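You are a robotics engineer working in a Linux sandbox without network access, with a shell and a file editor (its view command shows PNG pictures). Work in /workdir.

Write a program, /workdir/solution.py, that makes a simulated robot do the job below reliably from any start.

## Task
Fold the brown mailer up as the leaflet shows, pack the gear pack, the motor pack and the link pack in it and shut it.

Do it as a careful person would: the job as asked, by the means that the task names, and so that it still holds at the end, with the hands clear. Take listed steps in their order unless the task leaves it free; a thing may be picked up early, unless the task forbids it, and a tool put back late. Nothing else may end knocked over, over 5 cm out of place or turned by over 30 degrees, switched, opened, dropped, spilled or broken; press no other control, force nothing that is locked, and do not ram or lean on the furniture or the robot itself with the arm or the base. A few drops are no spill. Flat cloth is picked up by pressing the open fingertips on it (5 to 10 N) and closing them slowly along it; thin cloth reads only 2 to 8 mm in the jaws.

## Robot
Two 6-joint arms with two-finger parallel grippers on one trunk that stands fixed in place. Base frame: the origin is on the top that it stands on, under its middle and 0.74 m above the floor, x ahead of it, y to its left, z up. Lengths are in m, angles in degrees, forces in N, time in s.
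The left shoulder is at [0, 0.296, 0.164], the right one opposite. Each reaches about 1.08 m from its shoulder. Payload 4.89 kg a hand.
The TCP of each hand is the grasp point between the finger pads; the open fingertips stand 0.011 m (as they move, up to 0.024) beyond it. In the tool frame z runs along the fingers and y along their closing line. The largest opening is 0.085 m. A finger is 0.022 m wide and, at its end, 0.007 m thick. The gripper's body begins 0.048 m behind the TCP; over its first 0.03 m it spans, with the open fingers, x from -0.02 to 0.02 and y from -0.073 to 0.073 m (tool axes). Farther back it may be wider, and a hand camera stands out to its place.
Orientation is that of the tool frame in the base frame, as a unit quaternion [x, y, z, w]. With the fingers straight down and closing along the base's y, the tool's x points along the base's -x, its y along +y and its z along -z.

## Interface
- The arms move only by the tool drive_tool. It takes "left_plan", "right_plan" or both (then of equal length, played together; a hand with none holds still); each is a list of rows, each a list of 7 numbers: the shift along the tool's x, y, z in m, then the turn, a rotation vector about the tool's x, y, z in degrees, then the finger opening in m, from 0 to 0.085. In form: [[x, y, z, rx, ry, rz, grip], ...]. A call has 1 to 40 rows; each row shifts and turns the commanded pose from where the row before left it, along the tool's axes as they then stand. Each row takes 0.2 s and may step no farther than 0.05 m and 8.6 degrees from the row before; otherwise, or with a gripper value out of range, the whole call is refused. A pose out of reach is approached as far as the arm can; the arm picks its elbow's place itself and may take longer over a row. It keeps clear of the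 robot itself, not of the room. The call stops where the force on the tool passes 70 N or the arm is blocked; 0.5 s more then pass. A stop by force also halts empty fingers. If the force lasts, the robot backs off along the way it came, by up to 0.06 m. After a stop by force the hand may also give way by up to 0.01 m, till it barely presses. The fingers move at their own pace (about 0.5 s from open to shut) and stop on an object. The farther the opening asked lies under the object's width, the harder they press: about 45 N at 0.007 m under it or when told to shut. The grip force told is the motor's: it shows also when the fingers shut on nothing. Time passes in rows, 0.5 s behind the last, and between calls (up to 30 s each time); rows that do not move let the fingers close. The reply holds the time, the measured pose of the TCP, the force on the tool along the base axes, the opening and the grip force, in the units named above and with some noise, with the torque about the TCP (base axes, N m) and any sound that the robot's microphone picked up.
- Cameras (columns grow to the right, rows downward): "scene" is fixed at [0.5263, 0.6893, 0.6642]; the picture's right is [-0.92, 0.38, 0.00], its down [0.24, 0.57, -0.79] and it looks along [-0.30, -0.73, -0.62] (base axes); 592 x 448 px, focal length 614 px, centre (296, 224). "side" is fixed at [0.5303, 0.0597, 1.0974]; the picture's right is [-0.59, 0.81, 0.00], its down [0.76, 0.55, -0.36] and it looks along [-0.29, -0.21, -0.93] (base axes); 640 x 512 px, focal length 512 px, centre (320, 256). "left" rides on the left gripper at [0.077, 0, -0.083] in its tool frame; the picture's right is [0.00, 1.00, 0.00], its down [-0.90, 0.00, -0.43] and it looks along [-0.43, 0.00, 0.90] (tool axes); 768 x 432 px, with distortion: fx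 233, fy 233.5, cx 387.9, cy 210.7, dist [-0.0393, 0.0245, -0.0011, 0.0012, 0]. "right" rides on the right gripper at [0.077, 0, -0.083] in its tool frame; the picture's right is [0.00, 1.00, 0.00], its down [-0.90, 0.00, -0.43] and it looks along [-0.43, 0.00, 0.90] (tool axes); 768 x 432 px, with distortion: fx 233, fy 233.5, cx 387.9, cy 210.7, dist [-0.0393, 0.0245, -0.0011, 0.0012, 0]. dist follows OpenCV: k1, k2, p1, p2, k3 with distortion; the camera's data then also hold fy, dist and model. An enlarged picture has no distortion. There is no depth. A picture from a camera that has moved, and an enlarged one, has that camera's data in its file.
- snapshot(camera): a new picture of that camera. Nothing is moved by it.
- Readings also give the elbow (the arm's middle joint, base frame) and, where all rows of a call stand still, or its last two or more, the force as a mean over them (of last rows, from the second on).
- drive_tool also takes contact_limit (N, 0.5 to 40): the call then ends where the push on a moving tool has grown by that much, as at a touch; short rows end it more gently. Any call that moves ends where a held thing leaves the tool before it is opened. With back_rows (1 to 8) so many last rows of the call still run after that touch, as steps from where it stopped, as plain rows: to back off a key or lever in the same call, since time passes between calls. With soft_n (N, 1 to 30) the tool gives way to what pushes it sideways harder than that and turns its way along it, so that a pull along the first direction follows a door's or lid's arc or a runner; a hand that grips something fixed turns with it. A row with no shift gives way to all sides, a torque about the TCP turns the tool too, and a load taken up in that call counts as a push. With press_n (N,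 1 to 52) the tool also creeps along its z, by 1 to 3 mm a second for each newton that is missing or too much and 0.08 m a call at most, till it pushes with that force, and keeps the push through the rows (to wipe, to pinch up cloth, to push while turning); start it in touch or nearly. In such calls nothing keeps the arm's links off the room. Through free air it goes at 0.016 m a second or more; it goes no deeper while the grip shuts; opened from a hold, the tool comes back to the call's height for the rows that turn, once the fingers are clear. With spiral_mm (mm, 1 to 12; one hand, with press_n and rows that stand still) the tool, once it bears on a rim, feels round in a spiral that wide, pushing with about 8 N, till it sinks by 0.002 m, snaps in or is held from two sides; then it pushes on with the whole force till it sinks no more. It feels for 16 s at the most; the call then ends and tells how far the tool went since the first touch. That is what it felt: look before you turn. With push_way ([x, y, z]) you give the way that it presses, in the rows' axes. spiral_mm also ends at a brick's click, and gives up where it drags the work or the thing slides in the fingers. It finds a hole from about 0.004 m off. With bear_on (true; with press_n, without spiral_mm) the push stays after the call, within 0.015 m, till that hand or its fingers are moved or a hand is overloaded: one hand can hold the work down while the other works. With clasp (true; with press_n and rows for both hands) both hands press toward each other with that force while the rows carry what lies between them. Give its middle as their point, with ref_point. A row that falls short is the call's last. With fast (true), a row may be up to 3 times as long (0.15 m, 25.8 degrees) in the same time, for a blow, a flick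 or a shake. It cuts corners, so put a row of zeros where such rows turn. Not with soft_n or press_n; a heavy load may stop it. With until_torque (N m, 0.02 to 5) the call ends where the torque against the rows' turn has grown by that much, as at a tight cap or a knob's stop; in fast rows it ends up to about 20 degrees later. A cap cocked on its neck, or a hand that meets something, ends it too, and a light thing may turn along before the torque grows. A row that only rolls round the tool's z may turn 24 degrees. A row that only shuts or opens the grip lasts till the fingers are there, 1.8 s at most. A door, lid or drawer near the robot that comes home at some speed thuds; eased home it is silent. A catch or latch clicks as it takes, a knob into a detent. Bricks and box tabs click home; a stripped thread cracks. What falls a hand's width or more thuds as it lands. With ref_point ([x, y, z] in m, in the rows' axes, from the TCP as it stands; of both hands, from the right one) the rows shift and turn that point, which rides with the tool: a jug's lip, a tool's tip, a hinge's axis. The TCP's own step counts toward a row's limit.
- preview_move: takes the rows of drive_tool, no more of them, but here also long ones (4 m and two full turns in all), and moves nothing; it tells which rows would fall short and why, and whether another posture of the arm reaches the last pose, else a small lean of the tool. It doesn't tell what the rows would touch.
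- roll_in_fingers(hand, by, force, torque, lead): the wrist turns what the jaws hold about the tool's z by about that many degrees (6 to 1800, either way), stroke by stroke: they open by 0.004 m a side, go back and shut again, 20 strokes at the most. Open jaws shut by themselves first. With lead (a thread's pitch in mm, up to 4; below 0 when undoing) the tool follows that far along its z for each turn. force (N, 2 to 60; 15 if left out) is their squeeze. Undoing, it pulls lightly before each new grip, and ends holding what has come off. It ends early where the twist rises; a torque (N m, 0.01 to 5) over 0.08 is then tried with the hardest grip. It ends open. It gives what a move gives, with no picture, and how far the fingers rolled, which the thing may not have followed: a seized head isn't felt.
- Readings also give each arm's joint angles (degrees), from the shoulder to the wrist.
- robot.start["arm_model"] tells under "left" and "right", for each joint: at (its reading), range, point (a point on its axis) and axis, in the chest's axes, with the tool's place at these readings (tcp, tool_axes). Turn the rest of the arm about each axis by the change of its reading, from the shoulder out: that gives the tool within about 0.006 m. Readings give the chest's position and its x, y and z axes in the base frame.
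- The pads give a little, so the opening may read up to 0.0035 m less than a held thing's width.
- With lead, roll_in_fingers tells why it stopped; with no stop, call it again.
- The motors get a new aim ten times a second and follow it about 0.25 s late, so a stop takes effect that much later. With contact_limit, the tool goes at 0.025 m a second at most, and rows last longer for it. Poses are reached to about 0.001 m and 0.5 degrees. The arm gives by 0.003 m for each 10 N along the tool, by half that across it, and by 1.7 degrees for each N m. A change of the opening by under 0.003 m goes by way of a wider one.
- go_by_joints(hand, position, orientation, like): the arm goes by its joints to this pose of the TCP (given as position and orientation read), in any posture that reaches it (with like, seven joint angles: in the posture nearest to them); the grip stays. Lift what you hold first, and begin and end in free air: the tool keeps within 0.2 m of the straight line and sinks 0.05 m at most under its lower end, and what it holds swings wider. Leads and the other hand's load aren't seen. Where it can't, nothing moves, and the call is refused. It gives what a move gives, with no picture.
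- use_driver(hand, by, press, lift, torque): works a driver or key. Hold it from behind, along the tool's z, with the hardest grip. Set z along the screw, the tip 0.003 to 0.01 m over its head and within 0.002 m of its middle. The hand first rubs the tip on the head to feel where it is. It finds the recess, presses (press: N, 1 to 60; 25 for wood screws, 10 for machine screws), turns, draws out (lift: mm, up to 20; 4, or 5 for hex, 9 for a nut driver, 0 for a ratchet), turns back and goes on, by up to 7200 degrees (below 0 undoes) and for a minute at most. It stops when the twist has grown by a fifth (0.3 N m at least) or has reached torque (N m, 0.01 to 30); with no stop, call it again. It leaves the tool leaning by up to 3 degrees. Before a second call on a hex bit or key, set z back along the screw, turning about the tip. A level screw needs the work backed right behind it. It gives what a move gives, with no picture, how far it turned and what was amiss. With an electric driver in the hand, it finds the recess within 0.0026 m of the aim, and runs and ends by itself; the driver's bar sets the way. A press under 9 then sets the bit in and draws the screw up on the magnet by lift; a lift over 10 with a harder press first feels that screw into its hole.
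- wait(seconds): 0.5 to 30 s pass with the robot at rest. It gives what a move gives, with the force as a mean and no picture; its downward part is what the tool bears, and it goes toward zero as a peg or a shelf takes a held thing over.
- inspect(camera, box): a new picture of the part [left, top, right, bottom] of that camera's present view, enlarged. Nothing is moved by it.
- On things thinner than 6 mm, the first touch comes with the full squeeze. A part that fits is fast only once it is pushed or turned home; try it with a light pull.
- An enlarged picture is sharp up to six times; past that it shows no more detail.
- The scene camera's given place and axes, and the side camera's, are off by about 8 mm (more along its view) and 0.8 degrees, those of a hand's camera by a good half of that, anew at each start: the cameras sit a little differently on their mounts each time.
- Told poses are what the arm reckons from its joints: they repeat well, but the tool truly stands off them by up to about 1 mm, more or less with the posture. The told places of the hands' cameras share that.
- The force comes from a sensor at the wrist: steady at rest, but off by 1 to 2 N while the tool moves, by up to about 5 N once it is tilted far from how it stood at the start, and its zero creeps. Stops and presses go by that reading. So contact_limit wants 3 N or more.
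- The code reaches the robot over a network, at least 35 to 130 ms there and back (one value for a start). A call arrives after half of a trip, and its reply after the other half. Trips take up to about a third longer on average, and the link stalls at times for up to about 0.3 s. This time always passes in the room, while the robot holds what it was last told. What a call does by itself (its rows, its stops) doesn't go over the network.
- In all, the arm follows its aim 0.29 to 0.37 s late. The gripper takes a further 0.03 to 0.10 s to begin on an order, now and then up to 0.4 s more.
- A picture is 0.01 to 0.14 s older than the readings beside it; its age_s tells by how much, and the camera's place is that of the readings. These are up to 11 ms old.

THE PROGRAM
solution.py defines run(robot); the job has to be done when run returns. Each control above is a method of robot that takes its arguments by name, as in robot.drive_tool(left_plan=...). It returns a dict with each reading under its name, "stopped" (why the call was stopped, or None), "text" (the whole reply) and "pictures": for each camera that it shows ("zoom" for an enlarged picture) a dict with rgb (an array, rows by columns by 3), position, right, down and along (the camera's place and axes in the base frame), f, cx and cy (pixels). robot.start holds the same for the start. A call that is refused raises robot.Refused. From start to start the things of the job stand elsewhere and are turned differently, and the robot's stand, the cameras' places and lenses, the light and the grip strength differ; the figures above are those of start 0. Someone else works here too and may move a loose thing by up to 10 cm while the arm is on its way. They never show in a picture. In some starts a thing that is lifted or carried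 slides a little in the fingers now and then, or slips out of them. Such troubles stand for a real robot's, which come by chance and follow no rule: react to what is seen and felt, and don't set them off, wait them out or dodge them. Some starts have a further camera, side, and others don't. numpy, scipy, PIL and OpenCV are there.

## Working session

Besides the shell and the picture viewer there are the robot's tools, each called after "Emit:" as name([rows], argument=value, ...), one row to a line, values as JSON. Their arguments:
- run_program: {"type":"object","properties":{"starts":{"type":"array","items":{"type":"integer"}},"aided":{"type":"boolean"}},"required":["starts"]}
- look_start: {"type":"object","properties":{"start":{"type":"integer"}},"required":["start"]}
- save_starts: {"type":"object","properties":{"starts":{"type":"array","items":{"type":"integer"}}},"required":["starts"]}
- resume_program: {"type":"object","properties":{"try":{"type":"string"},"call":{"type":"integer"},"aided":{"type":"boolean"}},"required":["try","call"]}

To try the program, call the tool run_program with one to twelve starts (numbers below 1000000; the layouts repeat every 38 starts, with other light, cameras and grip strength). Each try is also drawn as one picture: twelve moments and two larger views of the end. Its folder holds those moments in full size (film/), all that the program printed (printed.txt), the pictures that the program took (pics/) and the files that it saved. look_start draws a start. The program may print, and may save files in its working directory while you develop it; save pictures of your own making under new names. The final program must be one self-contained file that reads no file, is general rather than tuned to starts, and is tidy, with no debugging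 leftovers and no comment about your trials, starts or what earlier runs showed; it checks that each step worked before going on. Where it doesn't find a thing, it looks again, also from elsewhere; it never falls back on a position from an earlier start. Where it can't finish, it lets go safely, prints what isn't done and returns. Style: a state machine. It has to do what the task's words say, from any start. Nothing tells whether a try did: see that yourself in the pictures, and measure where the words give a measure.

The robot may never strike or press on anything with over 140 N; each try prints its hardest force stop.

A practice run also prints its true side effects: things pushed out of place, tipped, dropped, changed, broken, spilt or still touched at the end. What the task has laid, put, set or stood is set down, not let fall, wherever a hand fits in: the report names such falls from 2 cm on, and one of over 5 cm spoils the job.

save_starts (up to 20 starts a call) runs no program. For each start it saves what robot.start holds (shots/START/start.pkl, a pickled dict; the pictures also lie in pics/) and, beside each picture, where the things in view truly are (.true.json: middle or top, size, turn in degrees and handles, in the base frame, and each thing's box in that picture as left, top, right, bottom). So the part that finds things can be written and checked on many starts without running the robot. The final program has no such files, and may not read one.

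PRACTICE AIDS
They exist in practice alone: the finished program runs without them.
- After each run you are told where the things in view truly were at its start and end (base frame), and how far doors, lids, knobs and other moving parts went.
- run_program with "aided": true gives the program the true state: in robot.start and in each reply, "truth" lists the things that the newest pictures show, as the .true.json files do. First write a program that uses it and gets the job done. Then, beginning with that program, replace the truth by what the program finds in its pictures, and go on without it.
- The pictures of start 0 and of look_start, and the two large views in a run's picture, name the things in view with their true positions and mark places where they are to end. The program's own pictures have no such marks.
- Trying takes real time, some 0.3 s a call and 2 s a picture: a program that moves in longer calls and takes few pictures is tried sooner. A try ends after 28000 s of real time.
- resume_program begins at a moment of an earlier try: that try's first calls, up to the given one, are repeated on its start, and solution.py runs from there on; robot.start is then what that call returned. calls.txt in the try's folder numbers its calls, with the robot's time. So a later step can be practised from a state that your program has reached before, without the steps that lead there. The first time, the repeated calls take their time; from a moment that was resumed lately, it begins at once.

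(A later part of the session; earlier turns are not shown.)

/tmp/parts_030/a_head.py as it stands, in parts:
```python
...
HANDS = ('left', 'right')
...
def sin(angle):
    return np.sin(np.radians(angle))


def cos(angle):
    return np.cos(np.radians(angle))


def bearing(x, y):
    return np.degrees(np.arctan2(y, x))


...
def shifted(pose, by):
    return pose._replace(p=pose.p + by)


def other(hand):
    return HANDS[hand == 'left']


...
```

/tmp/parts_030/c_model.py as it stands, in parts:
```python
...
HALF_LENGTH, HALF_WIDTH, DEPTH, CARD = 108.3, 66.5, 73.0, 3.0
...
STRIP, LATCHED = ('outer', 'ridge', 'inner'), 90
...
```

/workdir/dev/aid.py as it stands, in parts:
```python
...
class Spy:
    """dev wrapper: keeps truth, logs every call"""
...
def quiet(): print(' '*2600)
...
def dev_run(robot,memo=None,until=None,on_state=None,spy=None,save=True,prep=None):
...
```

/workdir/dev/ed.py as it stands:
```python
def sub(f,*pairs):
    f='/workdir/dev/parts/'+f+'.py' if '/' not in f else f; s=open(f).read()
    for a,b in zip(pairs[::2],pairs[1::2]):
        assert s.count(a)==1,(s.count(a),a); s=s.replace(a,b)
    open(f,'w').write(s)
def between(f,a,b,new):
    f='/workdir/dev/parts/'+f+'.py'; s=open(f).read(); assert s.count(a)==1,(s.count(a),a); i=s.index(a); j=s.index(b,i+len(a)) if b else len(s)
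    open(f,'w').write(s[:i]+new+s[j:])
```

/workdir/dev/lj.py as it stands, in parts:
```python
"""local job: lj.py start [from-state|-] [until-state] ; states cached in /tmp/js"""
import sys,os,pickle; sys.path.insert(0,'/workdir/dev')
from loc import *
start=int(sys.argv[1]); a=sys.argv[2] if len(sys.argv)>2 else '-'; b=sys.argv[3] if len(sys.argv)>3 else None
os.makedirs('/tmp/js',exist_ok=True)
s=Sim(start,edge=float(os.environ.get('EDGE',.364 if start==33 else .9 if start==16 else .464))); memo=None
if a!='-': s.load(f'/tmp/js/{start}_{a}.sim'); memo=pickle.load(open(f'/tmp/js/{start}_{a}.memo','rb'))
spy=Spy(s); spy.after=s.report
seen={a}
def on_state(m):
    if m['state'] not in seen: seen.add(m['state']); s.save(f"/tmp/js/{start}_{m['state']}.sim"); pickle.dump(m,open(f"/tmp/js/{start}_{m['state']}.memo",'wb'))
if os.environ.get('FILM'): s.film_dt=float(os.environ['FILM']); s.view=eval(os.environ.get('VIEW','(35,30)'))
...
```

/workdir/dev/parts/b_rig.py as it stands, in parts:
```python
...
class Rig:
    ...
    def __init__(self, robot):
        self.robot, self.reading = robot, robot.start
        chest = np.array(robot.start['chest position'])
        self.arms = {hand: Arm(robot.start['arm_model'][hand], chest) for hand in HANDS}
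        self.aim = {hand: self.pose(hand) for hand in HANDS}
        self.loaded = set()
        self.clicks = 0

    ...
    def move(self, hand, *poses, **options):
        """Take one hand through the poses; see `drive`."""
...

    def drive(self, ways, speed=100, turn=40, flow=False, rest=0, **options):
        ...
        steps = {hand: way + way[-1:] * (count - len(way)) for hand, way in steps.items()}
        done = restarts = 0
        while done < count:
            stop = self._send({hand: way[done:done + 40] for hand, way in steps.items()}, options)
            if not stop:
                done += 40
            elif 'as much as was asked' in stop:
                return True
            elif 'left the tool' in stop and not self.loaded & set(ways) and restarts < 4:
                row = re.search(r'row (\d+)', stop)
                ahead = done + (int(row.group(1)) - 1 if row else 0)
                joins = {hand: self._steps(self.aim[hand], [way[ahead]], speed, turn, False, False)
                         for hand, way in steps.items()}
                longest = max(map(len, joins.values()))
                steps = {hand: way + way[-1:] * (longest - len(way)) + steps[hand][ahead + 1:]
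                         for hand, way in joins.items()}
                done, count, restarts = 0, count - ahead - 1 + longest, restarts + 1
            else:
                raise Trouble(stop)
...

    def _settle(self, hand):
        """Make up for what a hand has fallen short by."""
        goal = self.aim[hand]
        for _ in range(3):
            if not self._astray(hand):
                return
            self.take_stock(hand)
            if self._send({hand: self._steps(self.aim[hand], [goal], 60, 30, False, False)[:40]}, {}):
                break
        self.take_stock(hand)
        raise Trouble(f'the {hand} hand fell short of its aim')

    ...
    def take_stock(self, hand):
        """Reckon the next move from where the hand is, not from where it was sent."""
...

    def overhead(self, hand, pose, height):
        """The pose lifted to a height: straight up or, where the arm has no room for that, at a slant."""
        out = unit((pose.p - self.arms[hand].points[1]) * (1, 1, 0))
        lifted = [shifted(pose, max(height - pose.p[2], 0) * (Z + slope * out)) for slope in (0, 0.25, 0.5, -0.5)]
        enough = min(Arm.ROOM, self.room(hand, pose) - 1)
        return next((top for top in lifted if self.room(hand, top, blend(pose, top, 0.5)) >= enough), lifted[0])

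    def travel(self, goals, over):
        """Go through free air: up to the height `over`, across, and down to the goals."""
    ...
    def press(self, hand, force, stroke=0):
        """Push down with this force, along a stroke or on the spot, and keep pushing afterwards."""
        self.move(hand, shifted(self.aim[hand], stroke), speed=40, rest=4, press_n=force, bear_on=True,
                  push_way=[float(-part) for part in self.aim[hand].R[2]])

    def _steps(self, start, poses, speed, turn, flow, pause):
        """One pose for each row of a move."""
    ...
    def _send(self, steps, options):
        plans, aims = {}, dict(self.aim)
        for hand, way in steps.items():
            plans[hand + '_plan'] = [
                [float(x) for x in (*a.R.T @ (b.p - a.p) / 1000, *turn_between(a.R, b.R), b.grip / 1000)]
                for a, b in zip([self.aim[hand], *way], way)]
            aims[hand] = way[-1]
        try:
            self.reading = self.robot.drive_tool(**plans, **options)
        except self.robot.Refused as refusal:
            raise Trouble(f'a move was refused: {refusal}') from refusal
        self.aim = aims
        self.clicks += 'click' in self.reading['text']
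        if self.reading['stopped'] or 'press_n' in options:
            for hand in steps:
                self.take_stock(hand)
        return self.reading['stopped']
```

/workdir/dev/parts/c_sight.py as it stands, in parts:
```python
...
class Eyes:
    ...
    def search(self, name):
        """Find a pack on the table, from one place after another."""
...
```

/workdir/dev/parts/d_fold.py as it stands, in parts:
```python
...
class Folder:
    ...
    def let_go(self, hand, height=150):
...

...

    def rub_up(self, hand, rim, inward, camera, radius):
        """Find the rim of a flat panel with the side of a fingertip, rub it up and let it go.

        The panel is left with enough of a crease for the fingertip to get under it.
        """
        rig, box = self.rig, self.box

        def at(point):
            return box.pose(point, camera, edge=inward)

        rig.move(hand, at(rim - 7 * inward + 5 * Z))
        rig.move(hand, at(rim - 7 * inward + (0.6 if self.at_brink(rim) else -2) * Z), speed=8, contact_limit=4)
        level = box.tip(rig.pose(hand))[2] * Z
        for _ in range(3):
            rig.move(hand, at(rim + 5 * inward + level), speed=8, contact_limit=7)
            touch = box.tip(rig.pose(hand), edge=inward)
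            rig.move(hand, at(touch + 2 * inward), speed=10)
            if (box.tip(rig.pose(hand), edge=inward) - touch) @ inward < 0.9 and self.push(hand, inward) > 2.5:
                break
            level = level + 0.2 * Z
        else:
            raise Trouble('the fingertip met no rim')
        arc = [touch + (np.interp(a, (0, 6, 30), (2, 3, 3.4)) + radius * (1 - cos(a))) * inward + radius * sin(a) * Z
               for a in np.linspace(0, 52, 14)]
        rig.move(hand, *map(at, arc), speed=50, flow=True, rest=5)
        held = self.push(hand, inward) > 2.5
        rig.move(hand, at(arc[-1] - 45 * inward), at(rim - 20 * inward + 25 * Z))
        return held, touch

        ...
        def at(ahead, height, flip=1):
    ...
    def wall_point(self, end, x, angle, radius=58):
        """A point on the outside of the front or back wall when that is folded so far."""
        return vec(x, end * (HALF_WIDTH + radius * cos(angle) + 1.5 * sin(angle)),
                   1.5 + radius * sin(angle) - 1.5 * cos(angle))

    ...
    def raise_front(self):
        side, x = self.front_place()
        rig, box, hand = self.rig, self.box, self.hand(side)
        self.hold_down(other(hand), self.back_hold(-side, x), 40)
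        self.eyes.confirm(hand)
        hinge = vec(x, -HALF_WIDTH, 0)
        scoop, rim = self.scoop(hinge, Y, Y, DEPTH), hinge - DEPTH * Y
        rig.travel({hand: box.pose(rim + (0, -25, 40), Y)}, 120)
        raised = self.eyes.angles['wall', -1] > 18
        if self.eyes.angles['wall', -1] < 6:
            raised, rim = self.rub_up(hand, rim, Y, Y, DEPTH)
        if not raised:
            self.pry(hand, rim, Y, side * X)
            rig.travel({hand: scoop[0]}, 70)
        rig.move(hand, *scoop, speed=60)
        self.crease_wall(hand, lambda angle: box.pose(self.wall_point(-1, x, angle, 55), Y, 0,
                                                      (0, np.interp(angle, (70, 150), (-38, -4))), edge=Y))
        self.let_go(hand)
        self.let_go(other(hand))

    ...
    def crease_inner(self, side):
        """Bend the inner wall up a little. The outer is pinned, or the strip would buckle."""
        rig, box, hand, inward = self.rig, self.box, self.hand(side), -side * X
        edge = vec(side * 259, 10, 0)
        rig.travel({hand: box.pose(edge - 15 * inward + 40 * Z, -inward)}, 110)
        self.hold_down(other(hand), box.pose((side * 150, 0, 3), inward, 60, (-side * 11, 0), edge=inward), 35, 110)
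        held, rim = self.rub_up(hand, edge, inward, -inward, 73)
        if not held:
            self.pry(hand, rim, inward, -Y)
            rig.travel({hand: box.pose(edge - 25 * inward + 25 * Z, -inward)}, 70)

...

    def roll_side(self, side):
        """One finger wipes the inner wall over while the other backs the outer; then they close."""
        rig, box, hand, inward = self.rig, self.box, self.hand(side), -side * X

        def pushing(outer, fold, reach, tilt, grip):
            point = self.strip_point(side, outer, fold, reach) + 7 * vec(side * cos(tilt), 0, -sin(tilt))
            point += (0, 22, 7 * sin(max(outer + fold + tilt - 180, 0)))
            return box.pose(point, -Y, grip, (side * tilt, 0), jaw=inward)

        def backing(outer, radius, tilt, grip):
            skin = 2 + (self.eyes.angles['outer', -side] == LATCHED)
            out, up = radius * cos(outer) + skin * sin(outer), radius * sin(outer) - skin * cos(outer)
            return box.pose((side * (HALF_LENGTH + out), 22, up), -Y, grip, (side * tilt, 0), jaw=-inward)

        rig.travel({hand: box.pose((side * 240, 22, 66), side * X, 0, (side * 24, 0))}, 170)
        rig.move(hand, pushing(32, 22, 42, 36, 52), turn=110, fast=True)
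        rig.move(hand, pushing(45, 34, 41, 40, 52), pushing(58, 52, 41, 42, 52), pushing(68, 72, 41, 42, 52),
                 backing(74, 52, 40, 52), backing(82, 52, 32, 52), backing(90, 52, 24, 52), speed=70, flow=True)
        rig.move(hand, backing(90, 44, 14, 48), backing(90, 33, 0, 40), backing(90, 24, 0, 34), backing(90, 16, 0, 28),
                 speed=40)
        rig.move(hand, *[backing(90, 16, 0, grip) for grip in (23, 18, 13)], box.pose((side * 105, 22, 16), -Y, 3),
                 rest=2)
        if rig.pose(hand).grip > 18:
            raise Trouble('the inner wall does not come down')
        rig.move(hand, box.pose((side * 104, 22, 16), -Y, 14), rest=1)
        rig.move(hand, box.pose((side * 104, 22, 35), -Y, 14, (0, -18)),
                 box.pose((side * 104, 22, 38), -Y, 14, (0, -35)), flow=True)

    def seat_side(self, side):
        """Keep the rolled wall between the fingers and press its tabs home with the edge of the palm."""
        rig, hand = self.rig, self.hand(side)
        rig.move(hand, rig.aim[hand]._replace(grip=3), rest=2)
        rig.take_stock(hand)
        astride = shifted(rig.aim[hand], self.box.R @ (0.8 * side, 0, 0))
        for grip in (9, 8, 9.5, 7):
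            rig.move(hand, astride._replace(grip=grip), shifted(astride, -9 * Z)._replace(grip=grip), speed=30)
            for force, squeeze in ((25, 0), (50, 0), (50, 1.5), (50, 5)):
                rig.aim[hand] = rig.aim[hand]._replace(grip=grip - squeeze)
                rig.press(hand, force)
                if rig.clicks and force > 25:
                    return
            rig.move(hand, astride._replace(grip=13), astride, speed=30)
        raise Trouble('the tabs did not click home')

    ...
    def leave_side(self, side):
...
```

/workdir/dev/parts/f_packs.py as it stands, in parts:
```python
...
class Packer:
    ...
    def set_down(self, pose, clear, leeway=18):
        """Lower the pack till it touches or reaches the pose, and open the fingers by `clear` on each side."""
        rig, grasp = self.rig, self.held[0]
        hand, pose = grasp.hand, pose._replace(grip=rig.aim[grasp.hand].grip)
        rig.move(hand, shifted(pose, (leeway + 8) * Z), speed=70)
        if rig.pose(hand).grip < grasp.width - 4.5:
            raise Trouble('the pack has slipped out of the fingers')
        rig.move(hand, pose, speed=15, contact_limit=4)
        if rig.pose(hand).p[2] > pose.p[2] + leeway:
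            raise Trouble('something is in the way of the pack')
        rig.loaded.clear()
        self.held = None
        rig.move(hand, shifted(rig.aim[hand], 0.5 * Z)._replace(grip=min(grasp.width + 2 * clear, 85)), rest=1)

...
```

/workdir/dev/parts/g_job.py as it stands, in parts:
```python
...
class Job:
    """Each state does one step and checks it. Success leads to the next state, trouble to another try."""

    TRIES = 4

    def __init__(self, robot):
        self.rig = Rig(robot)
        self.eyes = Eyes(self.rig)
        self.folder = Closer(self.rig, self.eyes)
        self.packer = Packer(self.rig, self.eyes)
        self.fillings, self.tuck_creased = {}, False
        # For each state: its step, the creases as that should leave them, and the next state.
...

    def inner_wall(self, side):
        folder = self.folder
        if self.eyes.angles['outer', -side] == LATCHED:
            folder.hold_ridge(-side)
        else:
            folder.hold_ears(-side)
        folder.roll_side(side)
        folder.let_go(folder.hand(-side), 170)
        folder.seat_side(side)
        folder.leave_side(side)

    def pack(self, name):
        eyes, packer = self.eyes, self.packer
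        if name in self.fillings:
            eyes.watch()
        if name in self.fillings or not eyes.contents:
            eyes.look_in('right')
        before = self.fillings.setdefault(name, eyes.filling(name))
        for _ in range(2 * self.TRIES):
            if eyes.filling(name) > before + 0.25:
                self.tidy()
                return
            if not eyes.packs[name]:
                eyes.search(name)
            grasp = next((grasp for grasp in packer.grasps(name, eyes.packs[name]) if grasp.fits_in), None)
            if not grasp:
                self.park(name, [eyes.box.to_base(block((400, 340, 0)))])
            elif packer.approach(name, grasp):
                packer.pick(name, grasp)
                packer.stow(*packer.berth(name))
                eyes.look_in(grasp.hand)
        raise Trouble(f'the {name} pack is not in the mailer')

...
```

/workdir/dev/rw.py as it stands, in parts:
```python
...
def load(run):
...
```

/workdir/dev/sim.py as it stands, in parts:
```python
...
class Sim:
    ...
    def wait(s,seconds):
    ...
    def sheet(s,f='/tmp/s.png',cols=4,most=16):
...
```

```bash
cd /workdir && cat > /tmp/e.py <<'EOF'
from ed import *
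sub('b_rig',
"""        self.loaded = set()
""","""        self.loaded, self.bearing = set(), {}
""",
"""            elif 'left the tool' in stop and not self.loaded & set(ways) and restarts < 4:
                row = re.search(r'row (\\d+)', stop)
""","""            elif restarts < 4 and self._can_go_on(stop):
                row = re.search(r'row (\\d+)', stop)
""",
"""    def _settle(self, hand):
""","""    def _can_go_on(self, stop):
        \"\"\"Whether a stop is harmless to the move. A holding hand that was jolted is first set down again.\"\"\"
        for hand, (pose, force) in list(self.bearing.items()):
            if f'({hand} hand)' in stop:
                self.take_stock(hand)
                self.move(hand, shifted(pose, 5 * Z), rest=1)
                self.press(hand, force)
                return True
        return 'left the tool' in stop and not self.loaded

    def _settle(self, hand):
""",
"""straight up or, where the arm has no room for that, at a slant.\"\"\"""","""straight up or, where the arm has no room, at a slant or less far.\"\"\"""",
"""        lifted = [shifted(pose, max(height - pose.p[2], 0) * (Z + slope * out)) for slope in (0, 0.25, 0.5, -0.5)]
""","""        lifted = [shifted(pose, share * max(height - pose.p[2], 0) * (Z + slope * out))
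                  for share in (1, 0.75, 0.5, 0.25) for slope in (0, 0.25, 0.5, -0.5)]
""",
"""                  push_way=[float(-part) for part in self.aim[hand].R[2]])
""","""                  push_way=[float(-part) for part in self.aim[hand].R[2]])
        self.bearing[hand] = self.aim[hand], force
""",
"""            aims[hand] = way[-1]
""","""            aims[hand] = way[-1]
            self.bearing.pop(hand, None)
""")
between('d_fold',"    def roll_side(self, side):","        def pushing(outer, fold",
'''    def roll_strokes(self, side):
        """One finger wipes the inner wall over while the other backs the outer; they go down; they close."""
        box, inward = self.box, -side * X

''')
between('d_fold',"        rig.travel({hand: box.pose((side * 240, 22, 66)","        if rig.pose(hand).grip > 18:",
'''        return ([pushing(32, 22, 42, 36, 52), pushing(45, 34, 41, 40, 52), pushing(58, 52, 41, 42, 52),
                 pushing(68, 72, 41, 42, 52), backing(74, 52, 40, 52), backing(82, 52, 32, 52),
                 backing(90, 52, 24, 52)],
                [backing(90, 44, 14, 48), backing(90, 33, 0, 40), backing(90, 24, 0, 34), backing(90, 16, 0, 28)],
                [backing(90, 16, 0, grip) for grip in (23, 18, 13)])

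    def roll_side(self, side):
        rig, box, hand = self.rig, self.box, self.hand(side)
        wipe, descent, squeeze = self.roll_strokes(side)
        rig.travel({hand: box.pose((side * 240, 22, 66), side * X, 0, (side * 24, 0))}, 170)
        rig.move(hand, wipe[0], turn=110, fast=True)
        rig.move(hand, *wipe[1:], speed=70, flow=True)
        rig.move(hand, *descent, speed=40)
        rig.move(hand, *squeeze, box.pose((side * 105, 22, 16), -Y, 3), rest=2)
''')
sub('d_fold',"""    def seat_side(self, side):
""",'''    def unroll_side(self, side):
        """Back out of a wall that has not latched. Lifted straight up, the fingers would take the mailer along."""
        hand, way = self.hand(side), list(chain(*self.roll_strokes(side)))
        here = self.rig.pose(hand)
        nearest = np.argmin([np.linalg.norm(pose.p - here.p) + 3 * abs(pose.grip - here.grip) for pose in way])
        self.rig.move(hand, *way[nearest::-1], speed=40, flow=True)

    def seat_side(self, side):
''')
between('g_job',"    def inner_wall(self, side):","    def pack(self, name):",
'''    def inner_wall(self, side):
        folder = self.folder
        hold = folder.hold_ridge if self.eyes.angles['outer', -side] == LATCHED else folder.hold_ears
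        hold(-side)
        try:
            folder.roll_side(side)
            folder.let_go(folder.hand(-side), 170)
            folder.seat_side(side)
        except Trouble:
            folder.let_go(folder.hand(-side))
            hold(-side)
            folder.unroll_side(side)
            raise
        folder.leave_side(side)

''')
sub('g_job',"TRIES = 4","TRIES = 6")
sub('f_packs',"""        rig.move(hand, pose, speed=15, contact_limit=4)
        if rig.pose(hand).p[2] > pose.p[2] + leeway:
""","""        rig.move(hand, pose, speed=15, contact_limit=4)
        if rig.pose(hand).p[2] > pose.p[2] + 7:
            # A pack that has swung in the fingers touches early; in a lighter grip it turns till it lies flat.
            rig.move(hand, pose._replace(grip=grasp.width - 3), speed=15, contact_limit=12)
        if rig.pose(hand).p[2] > pose.p[2] + leeway:
""")
EOF
PYTHONPATH=dev python3 /tmp/e.py; grep -n "TRIES" dev/parts/*.py
cat > dev/fi.py <<'EOF'
"""fault injection: fi.py start STATE until kind(work|hold) k1 k2 ... ; stops the k-th drive call of the state half way"""
import sys,os,pickle,io,contextlib; sys.path.insert(0,'/workdir/dev')
from loc import *
start=int(sys.argv[1]); a,b,kind=sys.argv[2:5]
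for k in map(int,sys.argv[5:]):
    s=Sim(start,edge=float(os.environ.get('EDGE',.364 if start==33 else .414))); s.load(f'/tmp/js/{start}_{a}.sim'); memo=pickle.load(open(f'/tmp/js/{start}_{a}.memo','rb'))
    d=s.drive_tool; n=[0]; where=['-']
    def d2(**kw):
        n[0]+=1
        if n[0]!=k: return d(**kw)
        f=sys._getframe(2)
        while f.f_code.co_name in('_send','drive','move','travel','press'): f=f.f_back
        where[0]=f.f_code.co_name
        h=[h for h in HANDS if h+'_plan' in kw][0]; m=(len(kw[h+'_plan'])+1)//2
        r=d(**{x:(v[:m] if x.endswith('_plan') else v) for x,v in kw.items()}); who=h if kind=='work' else other(h)
        for x in HANDS: s.bear[x]=False; s.cmd[x]=s.pose(x)
        if kind=='hold': s.g[who]=min(s.g[who]+.013,.085)
        r=s.wait(.5); r['stopped']=f'stopped in row {m} ({who} hand): the force on the tool passed its limit at 70 N'; return r
    s.drive_tool=d2; spy=Spy(s); spy.after=s.report; out=io.StringIO()
    if os.environ.get('FILM'): s.film_dt=float(os.environ['FILM']); s.view=eval(os.environ.get('VIEW','(35,30)'))
    with contextlib.redirect_stdout(out): dev_run(s,memo,b,None,spy,save=False)
    t=out.getvalue(); open(f'/tmp/fi_{a}_{kind}_{k}.txt','w').write(t); e=t[t.rindex('END'):]
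    print(a,kind,k,where[0],'OK' if '== '+b in t or 'is folded' in t else 'FAIL',[x[-42:] for x in re.findall('Trouble.*',t)][1:],re.findall(r'brown\S*',e),*re.findall(r' ([LR]IW=\S*)',e),flush=True)
    if os.environ.get('FILM'): s.sheet()
EOF
(EDGE=.414 python3 dev/lj.py 3 > /tmp/l3.txt; python3 dev/fi.py 3 LEFT_INNER GEAR work 5 6 7 8 9 10 11 12 13; python3 dev/fi.py 3 LEFT_INNER GEAR hold 6 8) > /tmp/o1.txt 2>&1 &
(python3 dev/lj.py 33 > /tmp/l33.txt; python3 dev/fi.py 33 RIGHT_INNER LEFT_INNER work 6 7 8 9 10 11 12 13 14; python3 dev/fi.py 33 RIGHT_INNER LEFT_INNER hold 7 9) > /tmp/o2.txt 2>&1; wait; tail -n 2 /tmp/l3.txt /tmp/l33.txt; cat /tmp/o1.txt /tmp/o2.txt
```

```text
dev/parts/g_job.py:43:    TRIES = 6
dev/parts/g_job.py:86:                if failures == self.TRIES:
dev/parts/g_job.py:134:            for _ in range(self.TRIES):
dev/parts/g_job.py:208:        for _ in range(2 * self.TRIES):
dev/parts/g_job.py:226:        for _, (point, way) in zip(range(self.TRIES), iter(self.packer.stray, None)):
==> /tmp/l3.txt <==
The mailer is folded, packed and shut.
END brown(367,0,2,-90,0) gear (350,-56,11,179,0) motor(346,-1,12,177,0) link (341,51,11,-1,0) FW=90 BW=91 L=89 TF=90 LFE=90 LBE=90 LOW=90 LWT=90 LIW=90 LLW=88 RFE=90 RBE=90 ROW=90 RWT=90 RIW=90 RLW=88

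==> /tmp/l33.txt <==
The mailer is folded, packed and shut.
END brown(368,14,2,-87,0) gear (363,-50,11,-176,0) motor(355,8,12,-176,0) link (345,65,11,-176,0) FW=90 BW=91 L=89 TF=90 LFE=90 LBE=90 LOW=90 LWT=90 LIW=90 LLW=88 RFE=90 RBE=90 ROW=90 RWT=90 RIW=90 RLW=88
LEFT_INNER work 5 roll_side OK [] ['brown(323,0,2,-92,0)'] LIW=90 RIW=90
LEFT_INNER work 6 roll_side OK [] ['brown(323,0,2,-92,0)'] LIW=90 RIW=90
LEFT_INNER work 7 roll_side OK [] ['brown(323,0,2,-92,0)'] LIW=90 RIW=90
LEFT_INNER work 8 roll_side FAIL ['t inner wall over: stopped in row 2: force', ' inner wall over: stopped in row 10: force', ' inner wall over: stopped in row 10: force', ' inner wall over: stopped in row 10: force', ' inner wall over: stopped in row 10: force'] ['brown(322,-11,2,-93,0)'] LIW=8 RIW=90
LEFT_INNER work 9 roll_side FAIL ['t inner wall over: stopped in row 2: force', ' inner wall over: stopped in row 10: force', ' inner wall over: stopped in row 10: force', ' inner wall over: stopped in row 10: force', ' inner wall over: stopped in row 10: force'] ['brown(322,-11,2,-93,0)'] LIW=8 RIW=90
LEFT_INNER work 10 roll_side FAIL ['t inner wall over: stopped in row 2: force', ' inner wall over: stopped in row 10: force', ' inner wall over: stopped in row 10: force', ' inner wall over: stopped in row 10: force', ' inner wall over: stopped in row 10: force'] ['brown(322,-11,2,-93,0)'] LIW=8 RIW=90
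LEFT_INNER work 11 let_go FAIL ['t inner wall over: stopped in row 2: force', ' inner wall over: stopped in row 10: force', ' inner wall over: stopped in row 10: force', ' inner wall over: stopped in row 10: force', ' inner wall over: stopped in row 10: force'] ['brown(322,-11,2,-93,0)'] LIW=8 RIW=90
LEFT_INNER work 12 seat_side FAIL [' inner wall over: stopped in row 11: force', ' inner wall over: stopped in row 11: force', ' inner wall over: stopped in row 10: force', ' inner wall over: stopped in row 10: force', ' inner wall over: stopped in row 10: force'] ['brown(322,-15,2,-92,0)'] LIW=37 RIW=90
LEFT_INNER work 13 seat_side FAIL [' inner wall over: stopped in row 11: force', ' inner wall over: stopped in row 11: force', ' inner wall over: stopped in row 10: force', ' inner wall over: stopped in row 10: force', ' inner wall over: stopped in row 10: force'] ['brown(321,-14,2,-93,0)'] LIW=37 RIW=90
LEFT_INNER hold 6 roll_side OK [] ['brown(322,0,2,-92,0)'] LIW=90 RIW=90
LEFT_INNER hold 8 roll_side OK [] ['brown(323,0,2,-92,0)'] LIW=90 RIW=90
RIGHT_INNER work 6 roll_side OK [] ['brown(307,12,2,-89,0)'] LIW=26 RIW=90
RIGHT_INNER work 7 roll_side OK [] ['brown(307,12,2,-89,0)'] LIW=26 RIW=90
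RIGHT_INNER work 8 roll_side OK [] ['brown(307,12,2,-89,0)'] LIW=26 RIW=90
RIGHT_INNER work 9 roll_side FAIL [' inner wall over: stopped in row 11: force', ' inner wall over: stopped in row 10: force', ' inner wall over: stopped in row 10: force', ' inner wall over: stopped in row 10: force', ' inner wall over: stopped in row 10: force'] ['brown(304,25,2,-87,0)'] LIW=26 RIW=39
RIGHT_INNER work 10 roll_side FAIL [' inner wall over: stopped in row 11: force', ' inner wall over: stopped in row 10: force', ' inner wall over: stopped in row 10: force', ' inner wall over: stopped in row 10: force', ' inner wall over: stopped in row 10: force'] ['brown(304,24,2,-87,0)'] LIW=26 RIW=39
RIGHT_INNER work 11 roll_side FAIL [' inner wall over: stopped in row 11: force', ' inner wall over: stopped in row 10: force', ' inner wall over: stopped in row 10: force', ' inner wall over: stopped in row 10: force', ' inner wall over: stopped in row 10: force'] ['brown(304,24,2,-87,0)'] LIW=26 RIW=39
RIGHT_INNER work 12 let_go FAIL [' inner wall over: stopped in row 11: force', ' inner wall over: stopped in row 10: force', ' inner wall over: stopped in row 10: force', ' inner wall over: stopped in row 10: force', ' inner wall over: stopped in row 10: force'] ['brown(304,24,2,-87,0)'] LIW=26 RIW=39
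RIGHT_INNER work 13 seat_side FAIL [' inner wall over: stopped in row 10: force', ' inner wall over: stopped in row 10: force', ' inner wall over: stopped in row 10: force', ' inner wall over: stopped in row 10: force', ' inner wall over: stopped in row 10: force'] ['brown(304,27,2,-87,0)'] LIW=26 RIW=39
RIGHT_INNER work 14 seat_side FAIL [' inner wall over: stopped in row 10: force', ' inner wall over: stopped in row 10: force', ' inner wall over: stopped in row 10: force', ' inner wall over: stopped in row 10: force', ' inner wall over: stopped in row 10: force'] ['brown(303,25,2,-87,0)'] LIW=26 RIW=38
RIGHT_INNER hold 7 roll_side OK [] ['brown(307,12,2,-89,0)'] LIW=26 RIW=90
RIGHT_INNER hold 9 roll_side OK [] ['brown(307,11,2,-89,0)'] LIW=26 RIW=90
```

```bash
cd /workdir && FILM=2 VIEW='(90,8)' python3 dev/fi.py 3 LEFT_INNER GEAR work 9; sed 's/  */ /g' /tmp/fi_LEFT_INNER_work_9.txt | cut -c1-150 | sed -n 8,40p
```

```text
LEFT_INNER work 9 roll_side FAIL ['t inner wall over: stopped in row 2: force', ' inner wall over: stopped in row 10: force', ' inner wall over: stopped in row 10: force', ' inner wall over: stopped in row 10: force', ' inner wall over: stopped in row 10: force'] ['brown(322,-11,2,-93,0)'] LIW=8 RIW=90
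7 322s roll_side L(-227.7,22.4,58.0) F(0,0,-0) w52 | 
 pk 1.0 15.1 right pada|right wall top 2.7, right padb|right wall top 2.7 
8 325s roll_side L(-87.4,22.3,63.0) F(-1,0,1) w52 | LFE=90 LBE=90 LOW=90 LWT=23 LIW=79
 pk 6.1 15.1 right pada|right wall top 2.8, right padb|right wall top 2.8, left padb|left inner wall 1.1 
9 326s roll_side L(-96.9,22.3,16.3) F(1,-0,1) w28 | LWT=37 LIW=125
 pk 12.7 15.1 left padb|left inner wall 1.1, right pada|right wall top 2.8, right padb|right wall top 2.8, left pada|left outer wall 4.1 
10 328s roll_side L(-105.4,22.3,15.4) F(-1,0,-2) w8 | brown(322,0,2,-92,0) LOW=90 LWT=51 LIW=128
 pk 13.0 16.6 left padb|left inner wall 15.4, right pada|right wall top 3.5, right padb|right wall top 3.5, left pada|left outer wall 13.5 
11 329s roll_side L(-102.5,22.5,15.8) F(1,-0,0) w14 stopped in row 1 (left hand): the force on the tool passed its limit at 70 N | brown(322,1,2,-92,0
 pk 2.8 15.1 left pada|left outer wall 11.2, left padb|left inner wall 8.5, right pada|right wall top 2.7, right padb|right wall top 2.7 
12 330s let_go R(106.0,0.4,131.4) F(-0,0,0) w60 | 
 pk 0.6 8.2 left pada|left outer wall 0.8, left padb|left inner wall 1.0 
13 331s hold_down R(106.1,0.4,105.7) F(-0,0,-0) w60 | brown(322,2,2,-92,0) BW=88
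 pk 0.3 7.5 left pada|left outer wall 0.9, left padb|left inner wall 1.0 
14 332s hold_down R(106.1,0.4,77.7) F(0,0,-0) w60 | 
 pk 0.2 4.1 left pada|left outer wall 0.9, left padb|left inner wall 1.0 
15 333s hold_down R(106.1,0.4,76.3) F(-0,0,15) w60 | brown(322,2,1,-92,0)
 pk 0.3 15.2 left pada|left outer wall 0.9, left padb|left inner wall 1.0, right pada|right wall top 2.6, right padb|right wall top 2.6 
16 339s unroll_side L(-227.1,22.4,58.0) F(0,-0,0) w52 | LFE=89 LBE=85 LOW=48 LWT=25 LIW=72
 pk 3.6 16.4 left pada|left outer wall 1.9, left padb|left inner wall 0.9, right pada|right wall top 2.6, right padb|right wall top 2.6, left linka|le
Trouble with rolling the left inner wall over: stopped in row 1 (left hand): the force on the tool passed its limit at 70 N
17 340s release L(-229.0,22.4,60.6) F(0,-0,-0) w66 | 
 pk 0.1 15.1 right pada|right wall top 2.5, right padb|right wall top 2.5 
18 341s let_go L(-229.0,22.4,206.3) F(-0,0,0) w66 | 
 pk 13.0 15.1 right pada|right wall top 2.5, right padb|right wall top 2.5 
19 342s release R(106.1,0.3,80.1) F(0,-0,-0) w74 | brown(322,2,2,-92,0)
 pk 0 0.7 right pada|right wall top 1.5, right padb|right wall top 1.4 
20 343s let_go R(106.1,0.3,205.6) F(0,0,0) w74 | 
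21 345s look_from L(-177.2,-36.8,220.0) F(-0,0,0) w85 R(182.2,-22.4,220.0) F(0,0,0) w85 | 
 SEE (322,1,267.7) q=0.83 err(0.7,-0.0,-0.0) RBE=84/90 RFE=85/90 LFE=85/89 LOW=45/48 LWT=47/25 LIW=49/72
== LEFT_INNER 197
24 346s hold_down R(105.7,-0.0,106.0) F(-0,0,-0) w60 | 
25 347s hold_down R(105.7,-0.0,78.0) F(-0,-0,-0) w60 | 
```

```bash
cd /workdir && sed 's/  */ /g; s/right pad.|right wall top [0-9.]*,*//g' /tmp/fi_LEFT_INNER_work_9.txt | cut -c1-170 | sed -n 42,60p
```

```text
 pk 0 15.1   
27 350s roll_side L(-239.4,22.1,66.0) F(0,-0,-0) w0 | 
 pk 16.7 15.1   
28 352s roll_side L(-227.5,22.0,58.0) F(0,0,-0) w52 | 
 pk 1.0 15.1   
29 355s roll_side L(-97.5,22.0,80.4) F(-20,1,60) w54 | brown(322,-1,1,-92,0) LBE=88 LOW=67 LWT=124 LIW=-27
 pk 69.8 16.8   left pada|left inner wall 33.8, left pada|left wall top 27.9 
30 356s roll_side L(-99.7,21.8,80.4) F(-4,0,13) w48 stopped in row 2: force | brown(322,-2,1,-92,0) LBE=88 LOW=66 LWT=90 LIW=17
 pk 79.7 16.8 left pada|left inner wall 34.4,   left padb|left inner wall 4.3 
31 356s let_go R(103.1,0.3,131.7) F(-0,0,0) w60 | brown(322,-2,2,-92,0) LWT=78 LIW=23
 pk 9.2 8.1 left pada|left inner wall 5.7,   
32 358s hold_down R(101.8,0.5,106.0) F(-0,-0,-0) w60 | LOW=65 LWT=77 LIW=24
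 pk 5.6 7.5 left pada|left inner wall 2.7 
33 359s hold_down R(101.6,0.5,78.0) F(0,-0,-0) w60 | brown(322,-3,2,-92,0) LIW=25
 pk 5.2 4.1 left pada|left inner wall 2.6 
34 360s hold_down R(101.3,0.4,76.3) F(-0,-0,15) w60 | brown(322,-3,1,-92,0) LOW=63 LWT=76 LIW=27
 pk 4.9 15.1 left pada|left inner wall 2.4,   
35 365s unroll_side L(-233.2,21.0,58.0) F(0,0,0) w52 | brown(322,-4,1,-93,0) LBE=86 LOW=46 LWT=66 LIW=8
 pk 56.2 16.1 left pada|left inner wall 39.1,   
```

```bash
cd /workdir && cat > /tmp/e.py <<'EOF'
from ed import *
between('d_fold',"        return ([pushing(32, 22, 42, 36, 52)","                [backing(90, 44, 14, 48)",
'''        if self.eyes.angles['ridge', side] + self.eyes.angles['inner', side] < 62:
            lift = [pushing(32, 22, 42, 36), pushing(45, 34, 41, 40), pushing(58, 52, 41, 42), pushing(68, 72, 41, 42)]
        else:
            lift = [backing(16, 112, 40), backing(30, 62, 42), backing(45, 54, 42), backing(60, 52, 42)]
        return (lift + [backing(74, 52, 40), backing(82, 52, 32), backing(90, 52, 24)],
''')
sub('d_fold',"def pushing(outer, fold, reach, tilt, grip):","def pushing(outer, fold, reach, tilt, grip=52):","def backing(outer, radius, tilt, grip):","def backing(outer, radius, tilt, grip=52):",
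'''they go down; they close."""''','''they go down; they close.

        An inner wall that already hangs over is no lever, so then the outer one is lifted from below.
        """''')
EOF
PYTHONPATH=dev python3 /tmp/e.py; (python3 dev/fi.py 3 LEFT_INNER GEAR work 6 7 8 10 12 13) > /tmp/o1.txt 2>&1 &
(python3 dev/fi.py 33 RIGHT_INNER LEFT_INNER work 7 8 9 11 13 14) > /tmp/o2.txt 2>&1; wait; cat /tmp/o1.txt /tmp/o2.txt; grep -h WARN /tmp/fi_*_work_1[03].txt | sort | uniq -c; grep -h "SEE.*[LR]IW=[0-9]*/[0-3][0-9] " runs/034_*/printed.txt | python3 -c "
import sys,re
v=[]
for l in sys.stdin:
    d=dict(re.findall(r'(\w+)=(-?\d+)',l))
    v+=[int(d[s+'WT'])+int(d[s+'IW']) for s in 'LR' if s+'WT' in d and s+'IW' in d and int(d[s+'IW'])<80]
print(min(v),max(v),len(v))"
```

```text
LEFT_INNER work 6 roll_side OK [] ['brown(323,0,2,-92,0)'] LIW=90 RIW=90
LEFT_INNER work 7 roll_side OK [] ['brown(323,0,2,-92,0)'] LIW=90 RIW=90
LEFT_INNER work 8 roll_side OK [] ['brown(323,1,2,-92,0)'] LIW=90 RIW=90
LEFT_INNER work 10 roll_side OK [] ['brown(323,1,2,-92,0)'] LIW=90 RIW=90
LEFT_INNER work 12 seat_side OK [] ['brown(324,-2,2,-92,0)'] LIW=90 RIW=90
LEFT_INNER work 13 seat_side OK [] ['brown(322,0,2,-92,0)'] LIW=90 RIW=90
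RIGHT_INNER work 7 roll_side OK [] ['brown(307,12,2,-89,0)'] LIW=26 RIW=90
RIGHT_INNER work 8 roll_side OK [] ['brown(307,12,2,-89,0)'] LIW=26 RIW=90
RIGHT_INNER work 9 roll_side OK [] ['brown(307,11,2,-89,0)'] LIW=26 RIW=90
RIGHT_INNER work 11 roll_side OK [] ['brown(307,10,2,-89,0)'] LIW=26 RIW=90
RIGHT_INNER work 13 seat_side OK [] ['brown(308,13,2,-89,0)'] LIW=26 RIW=90
RIGHT_INNER work 14 seat_side OK [] ['brown(306,11,2,-88,0)'] LIW=26 RIW=90
27 36 13
```

```bash
cd /workdir && cat > /tmp/e.py <<'EOF'
from ed import *
sub('d_fold',"def rub_up(self, hand, rim, inward, camera, radius):","def rub_up(self, hand, rim, inward, camera, bite):",
"""        The panel is left with enough of a crease for the fingertip to get under it.
""","""        The hand aims `bite` deeper than the rim, so that the arm's give keeps the fingertip pressed on it.
        The panel is left with enough of a crease for the fingertip to get under it.
""",
"""        arc = [touch + (np.interp(a, (0, 6, 30), (2, 3, 3.4)) + radius * (1 - cos(a))) * inward + radius * sin(a) * Z
               for a in np.linspace(0, 52, 14)]
""","""        arc = [touch + (bite + np.interp(a, (0, 6, 30), (-1, 0, 0.4))) * inward
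               + DEPTH * ((1 - cos(a)) * inward + sin(a) * Z) for a in np.linspace(0, 52, 14)]
""",
"self.rub_up(hand, rim, Y, Y, DEPTH)","self.rub_up(hand, rim, Y, Y, 4.6)",
"self.rub_up(hand, edge, inward, -inward, 73)","self.rub_up(hand, edge, inward, -inward, 3)",
"""        rig.move(hand, *map(at, arc), speed=50, flow=True, rest=5)
""","""        rig.move(hand, at(arc[0]), speed=10)
        rig.move(hand, *map(at, arc[1:]), speed=50, flow=True, rest=5)
""")
EOF
PYTHONPATH=dev python3 /tmp/e.py; cat > dev/e8.py <<'EOF'
def run(robot):
    def prep(job,spy):
        f=job.folder.rub_up
        def g(*a): print('RUB',f(*a)[0],job.eyes.edge); raise Halt
        job.folder.rub_up=g
    try: dev_run(robot,prep=prep)
    finally: quiet()
EOF
dev/build dev/e8.py; grep == /tmp/l3.txt | tr '\n' ' '
nohup sh -c "python3 dev/fi.py 3 FRONT_WALL BACK_WALL work 17 19 21 22 23 25 26 27 28; python3 dev/fi.py 3 BACK_WALL RIGHT_EARS work 3 4 5 8 12 13 14 15 16 17 18;  python3 dev/fi.py 3 RIGHT_EARS LEFT_EARS work 5 6 7 9 10 11" > /tmp/o1.txt 2>&1 &
nohup sh -c "python3 dev/fi.py 3 LEFT_OUTER RIGHT_OUTER work 9 10 11 16 17 18; python3 dev/fi.py 3 LID RIGHT_WING work 3 4 5 6; python3 dev/fi.py 3 RIGHT_WING LEFT_WING work 2 3 4 6 7 8; python3 dev/fi.py 3 SHUT DONE work 1 2 3 5 6 8 9 10 12 13 14 15" > /tmp/o2.txt 2>&1 &
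```

```text
1920 solution.py
== SURVEY 0 == FRONT_WALL 9 == BACK_WALL 44 == RIGHT_EARS 67 == LEFT_EARS 83 == LEFT_OUTER 99 == RIGHT_OUTER 126 == RIGHT_INNER 153 == LEFT_INNER 174 == GEAR 194 == LINK 210 == MOTOR 236 == LID 249 == RIGHT_WING 260 == LEFT_WING 273 == SHUT 286 
```

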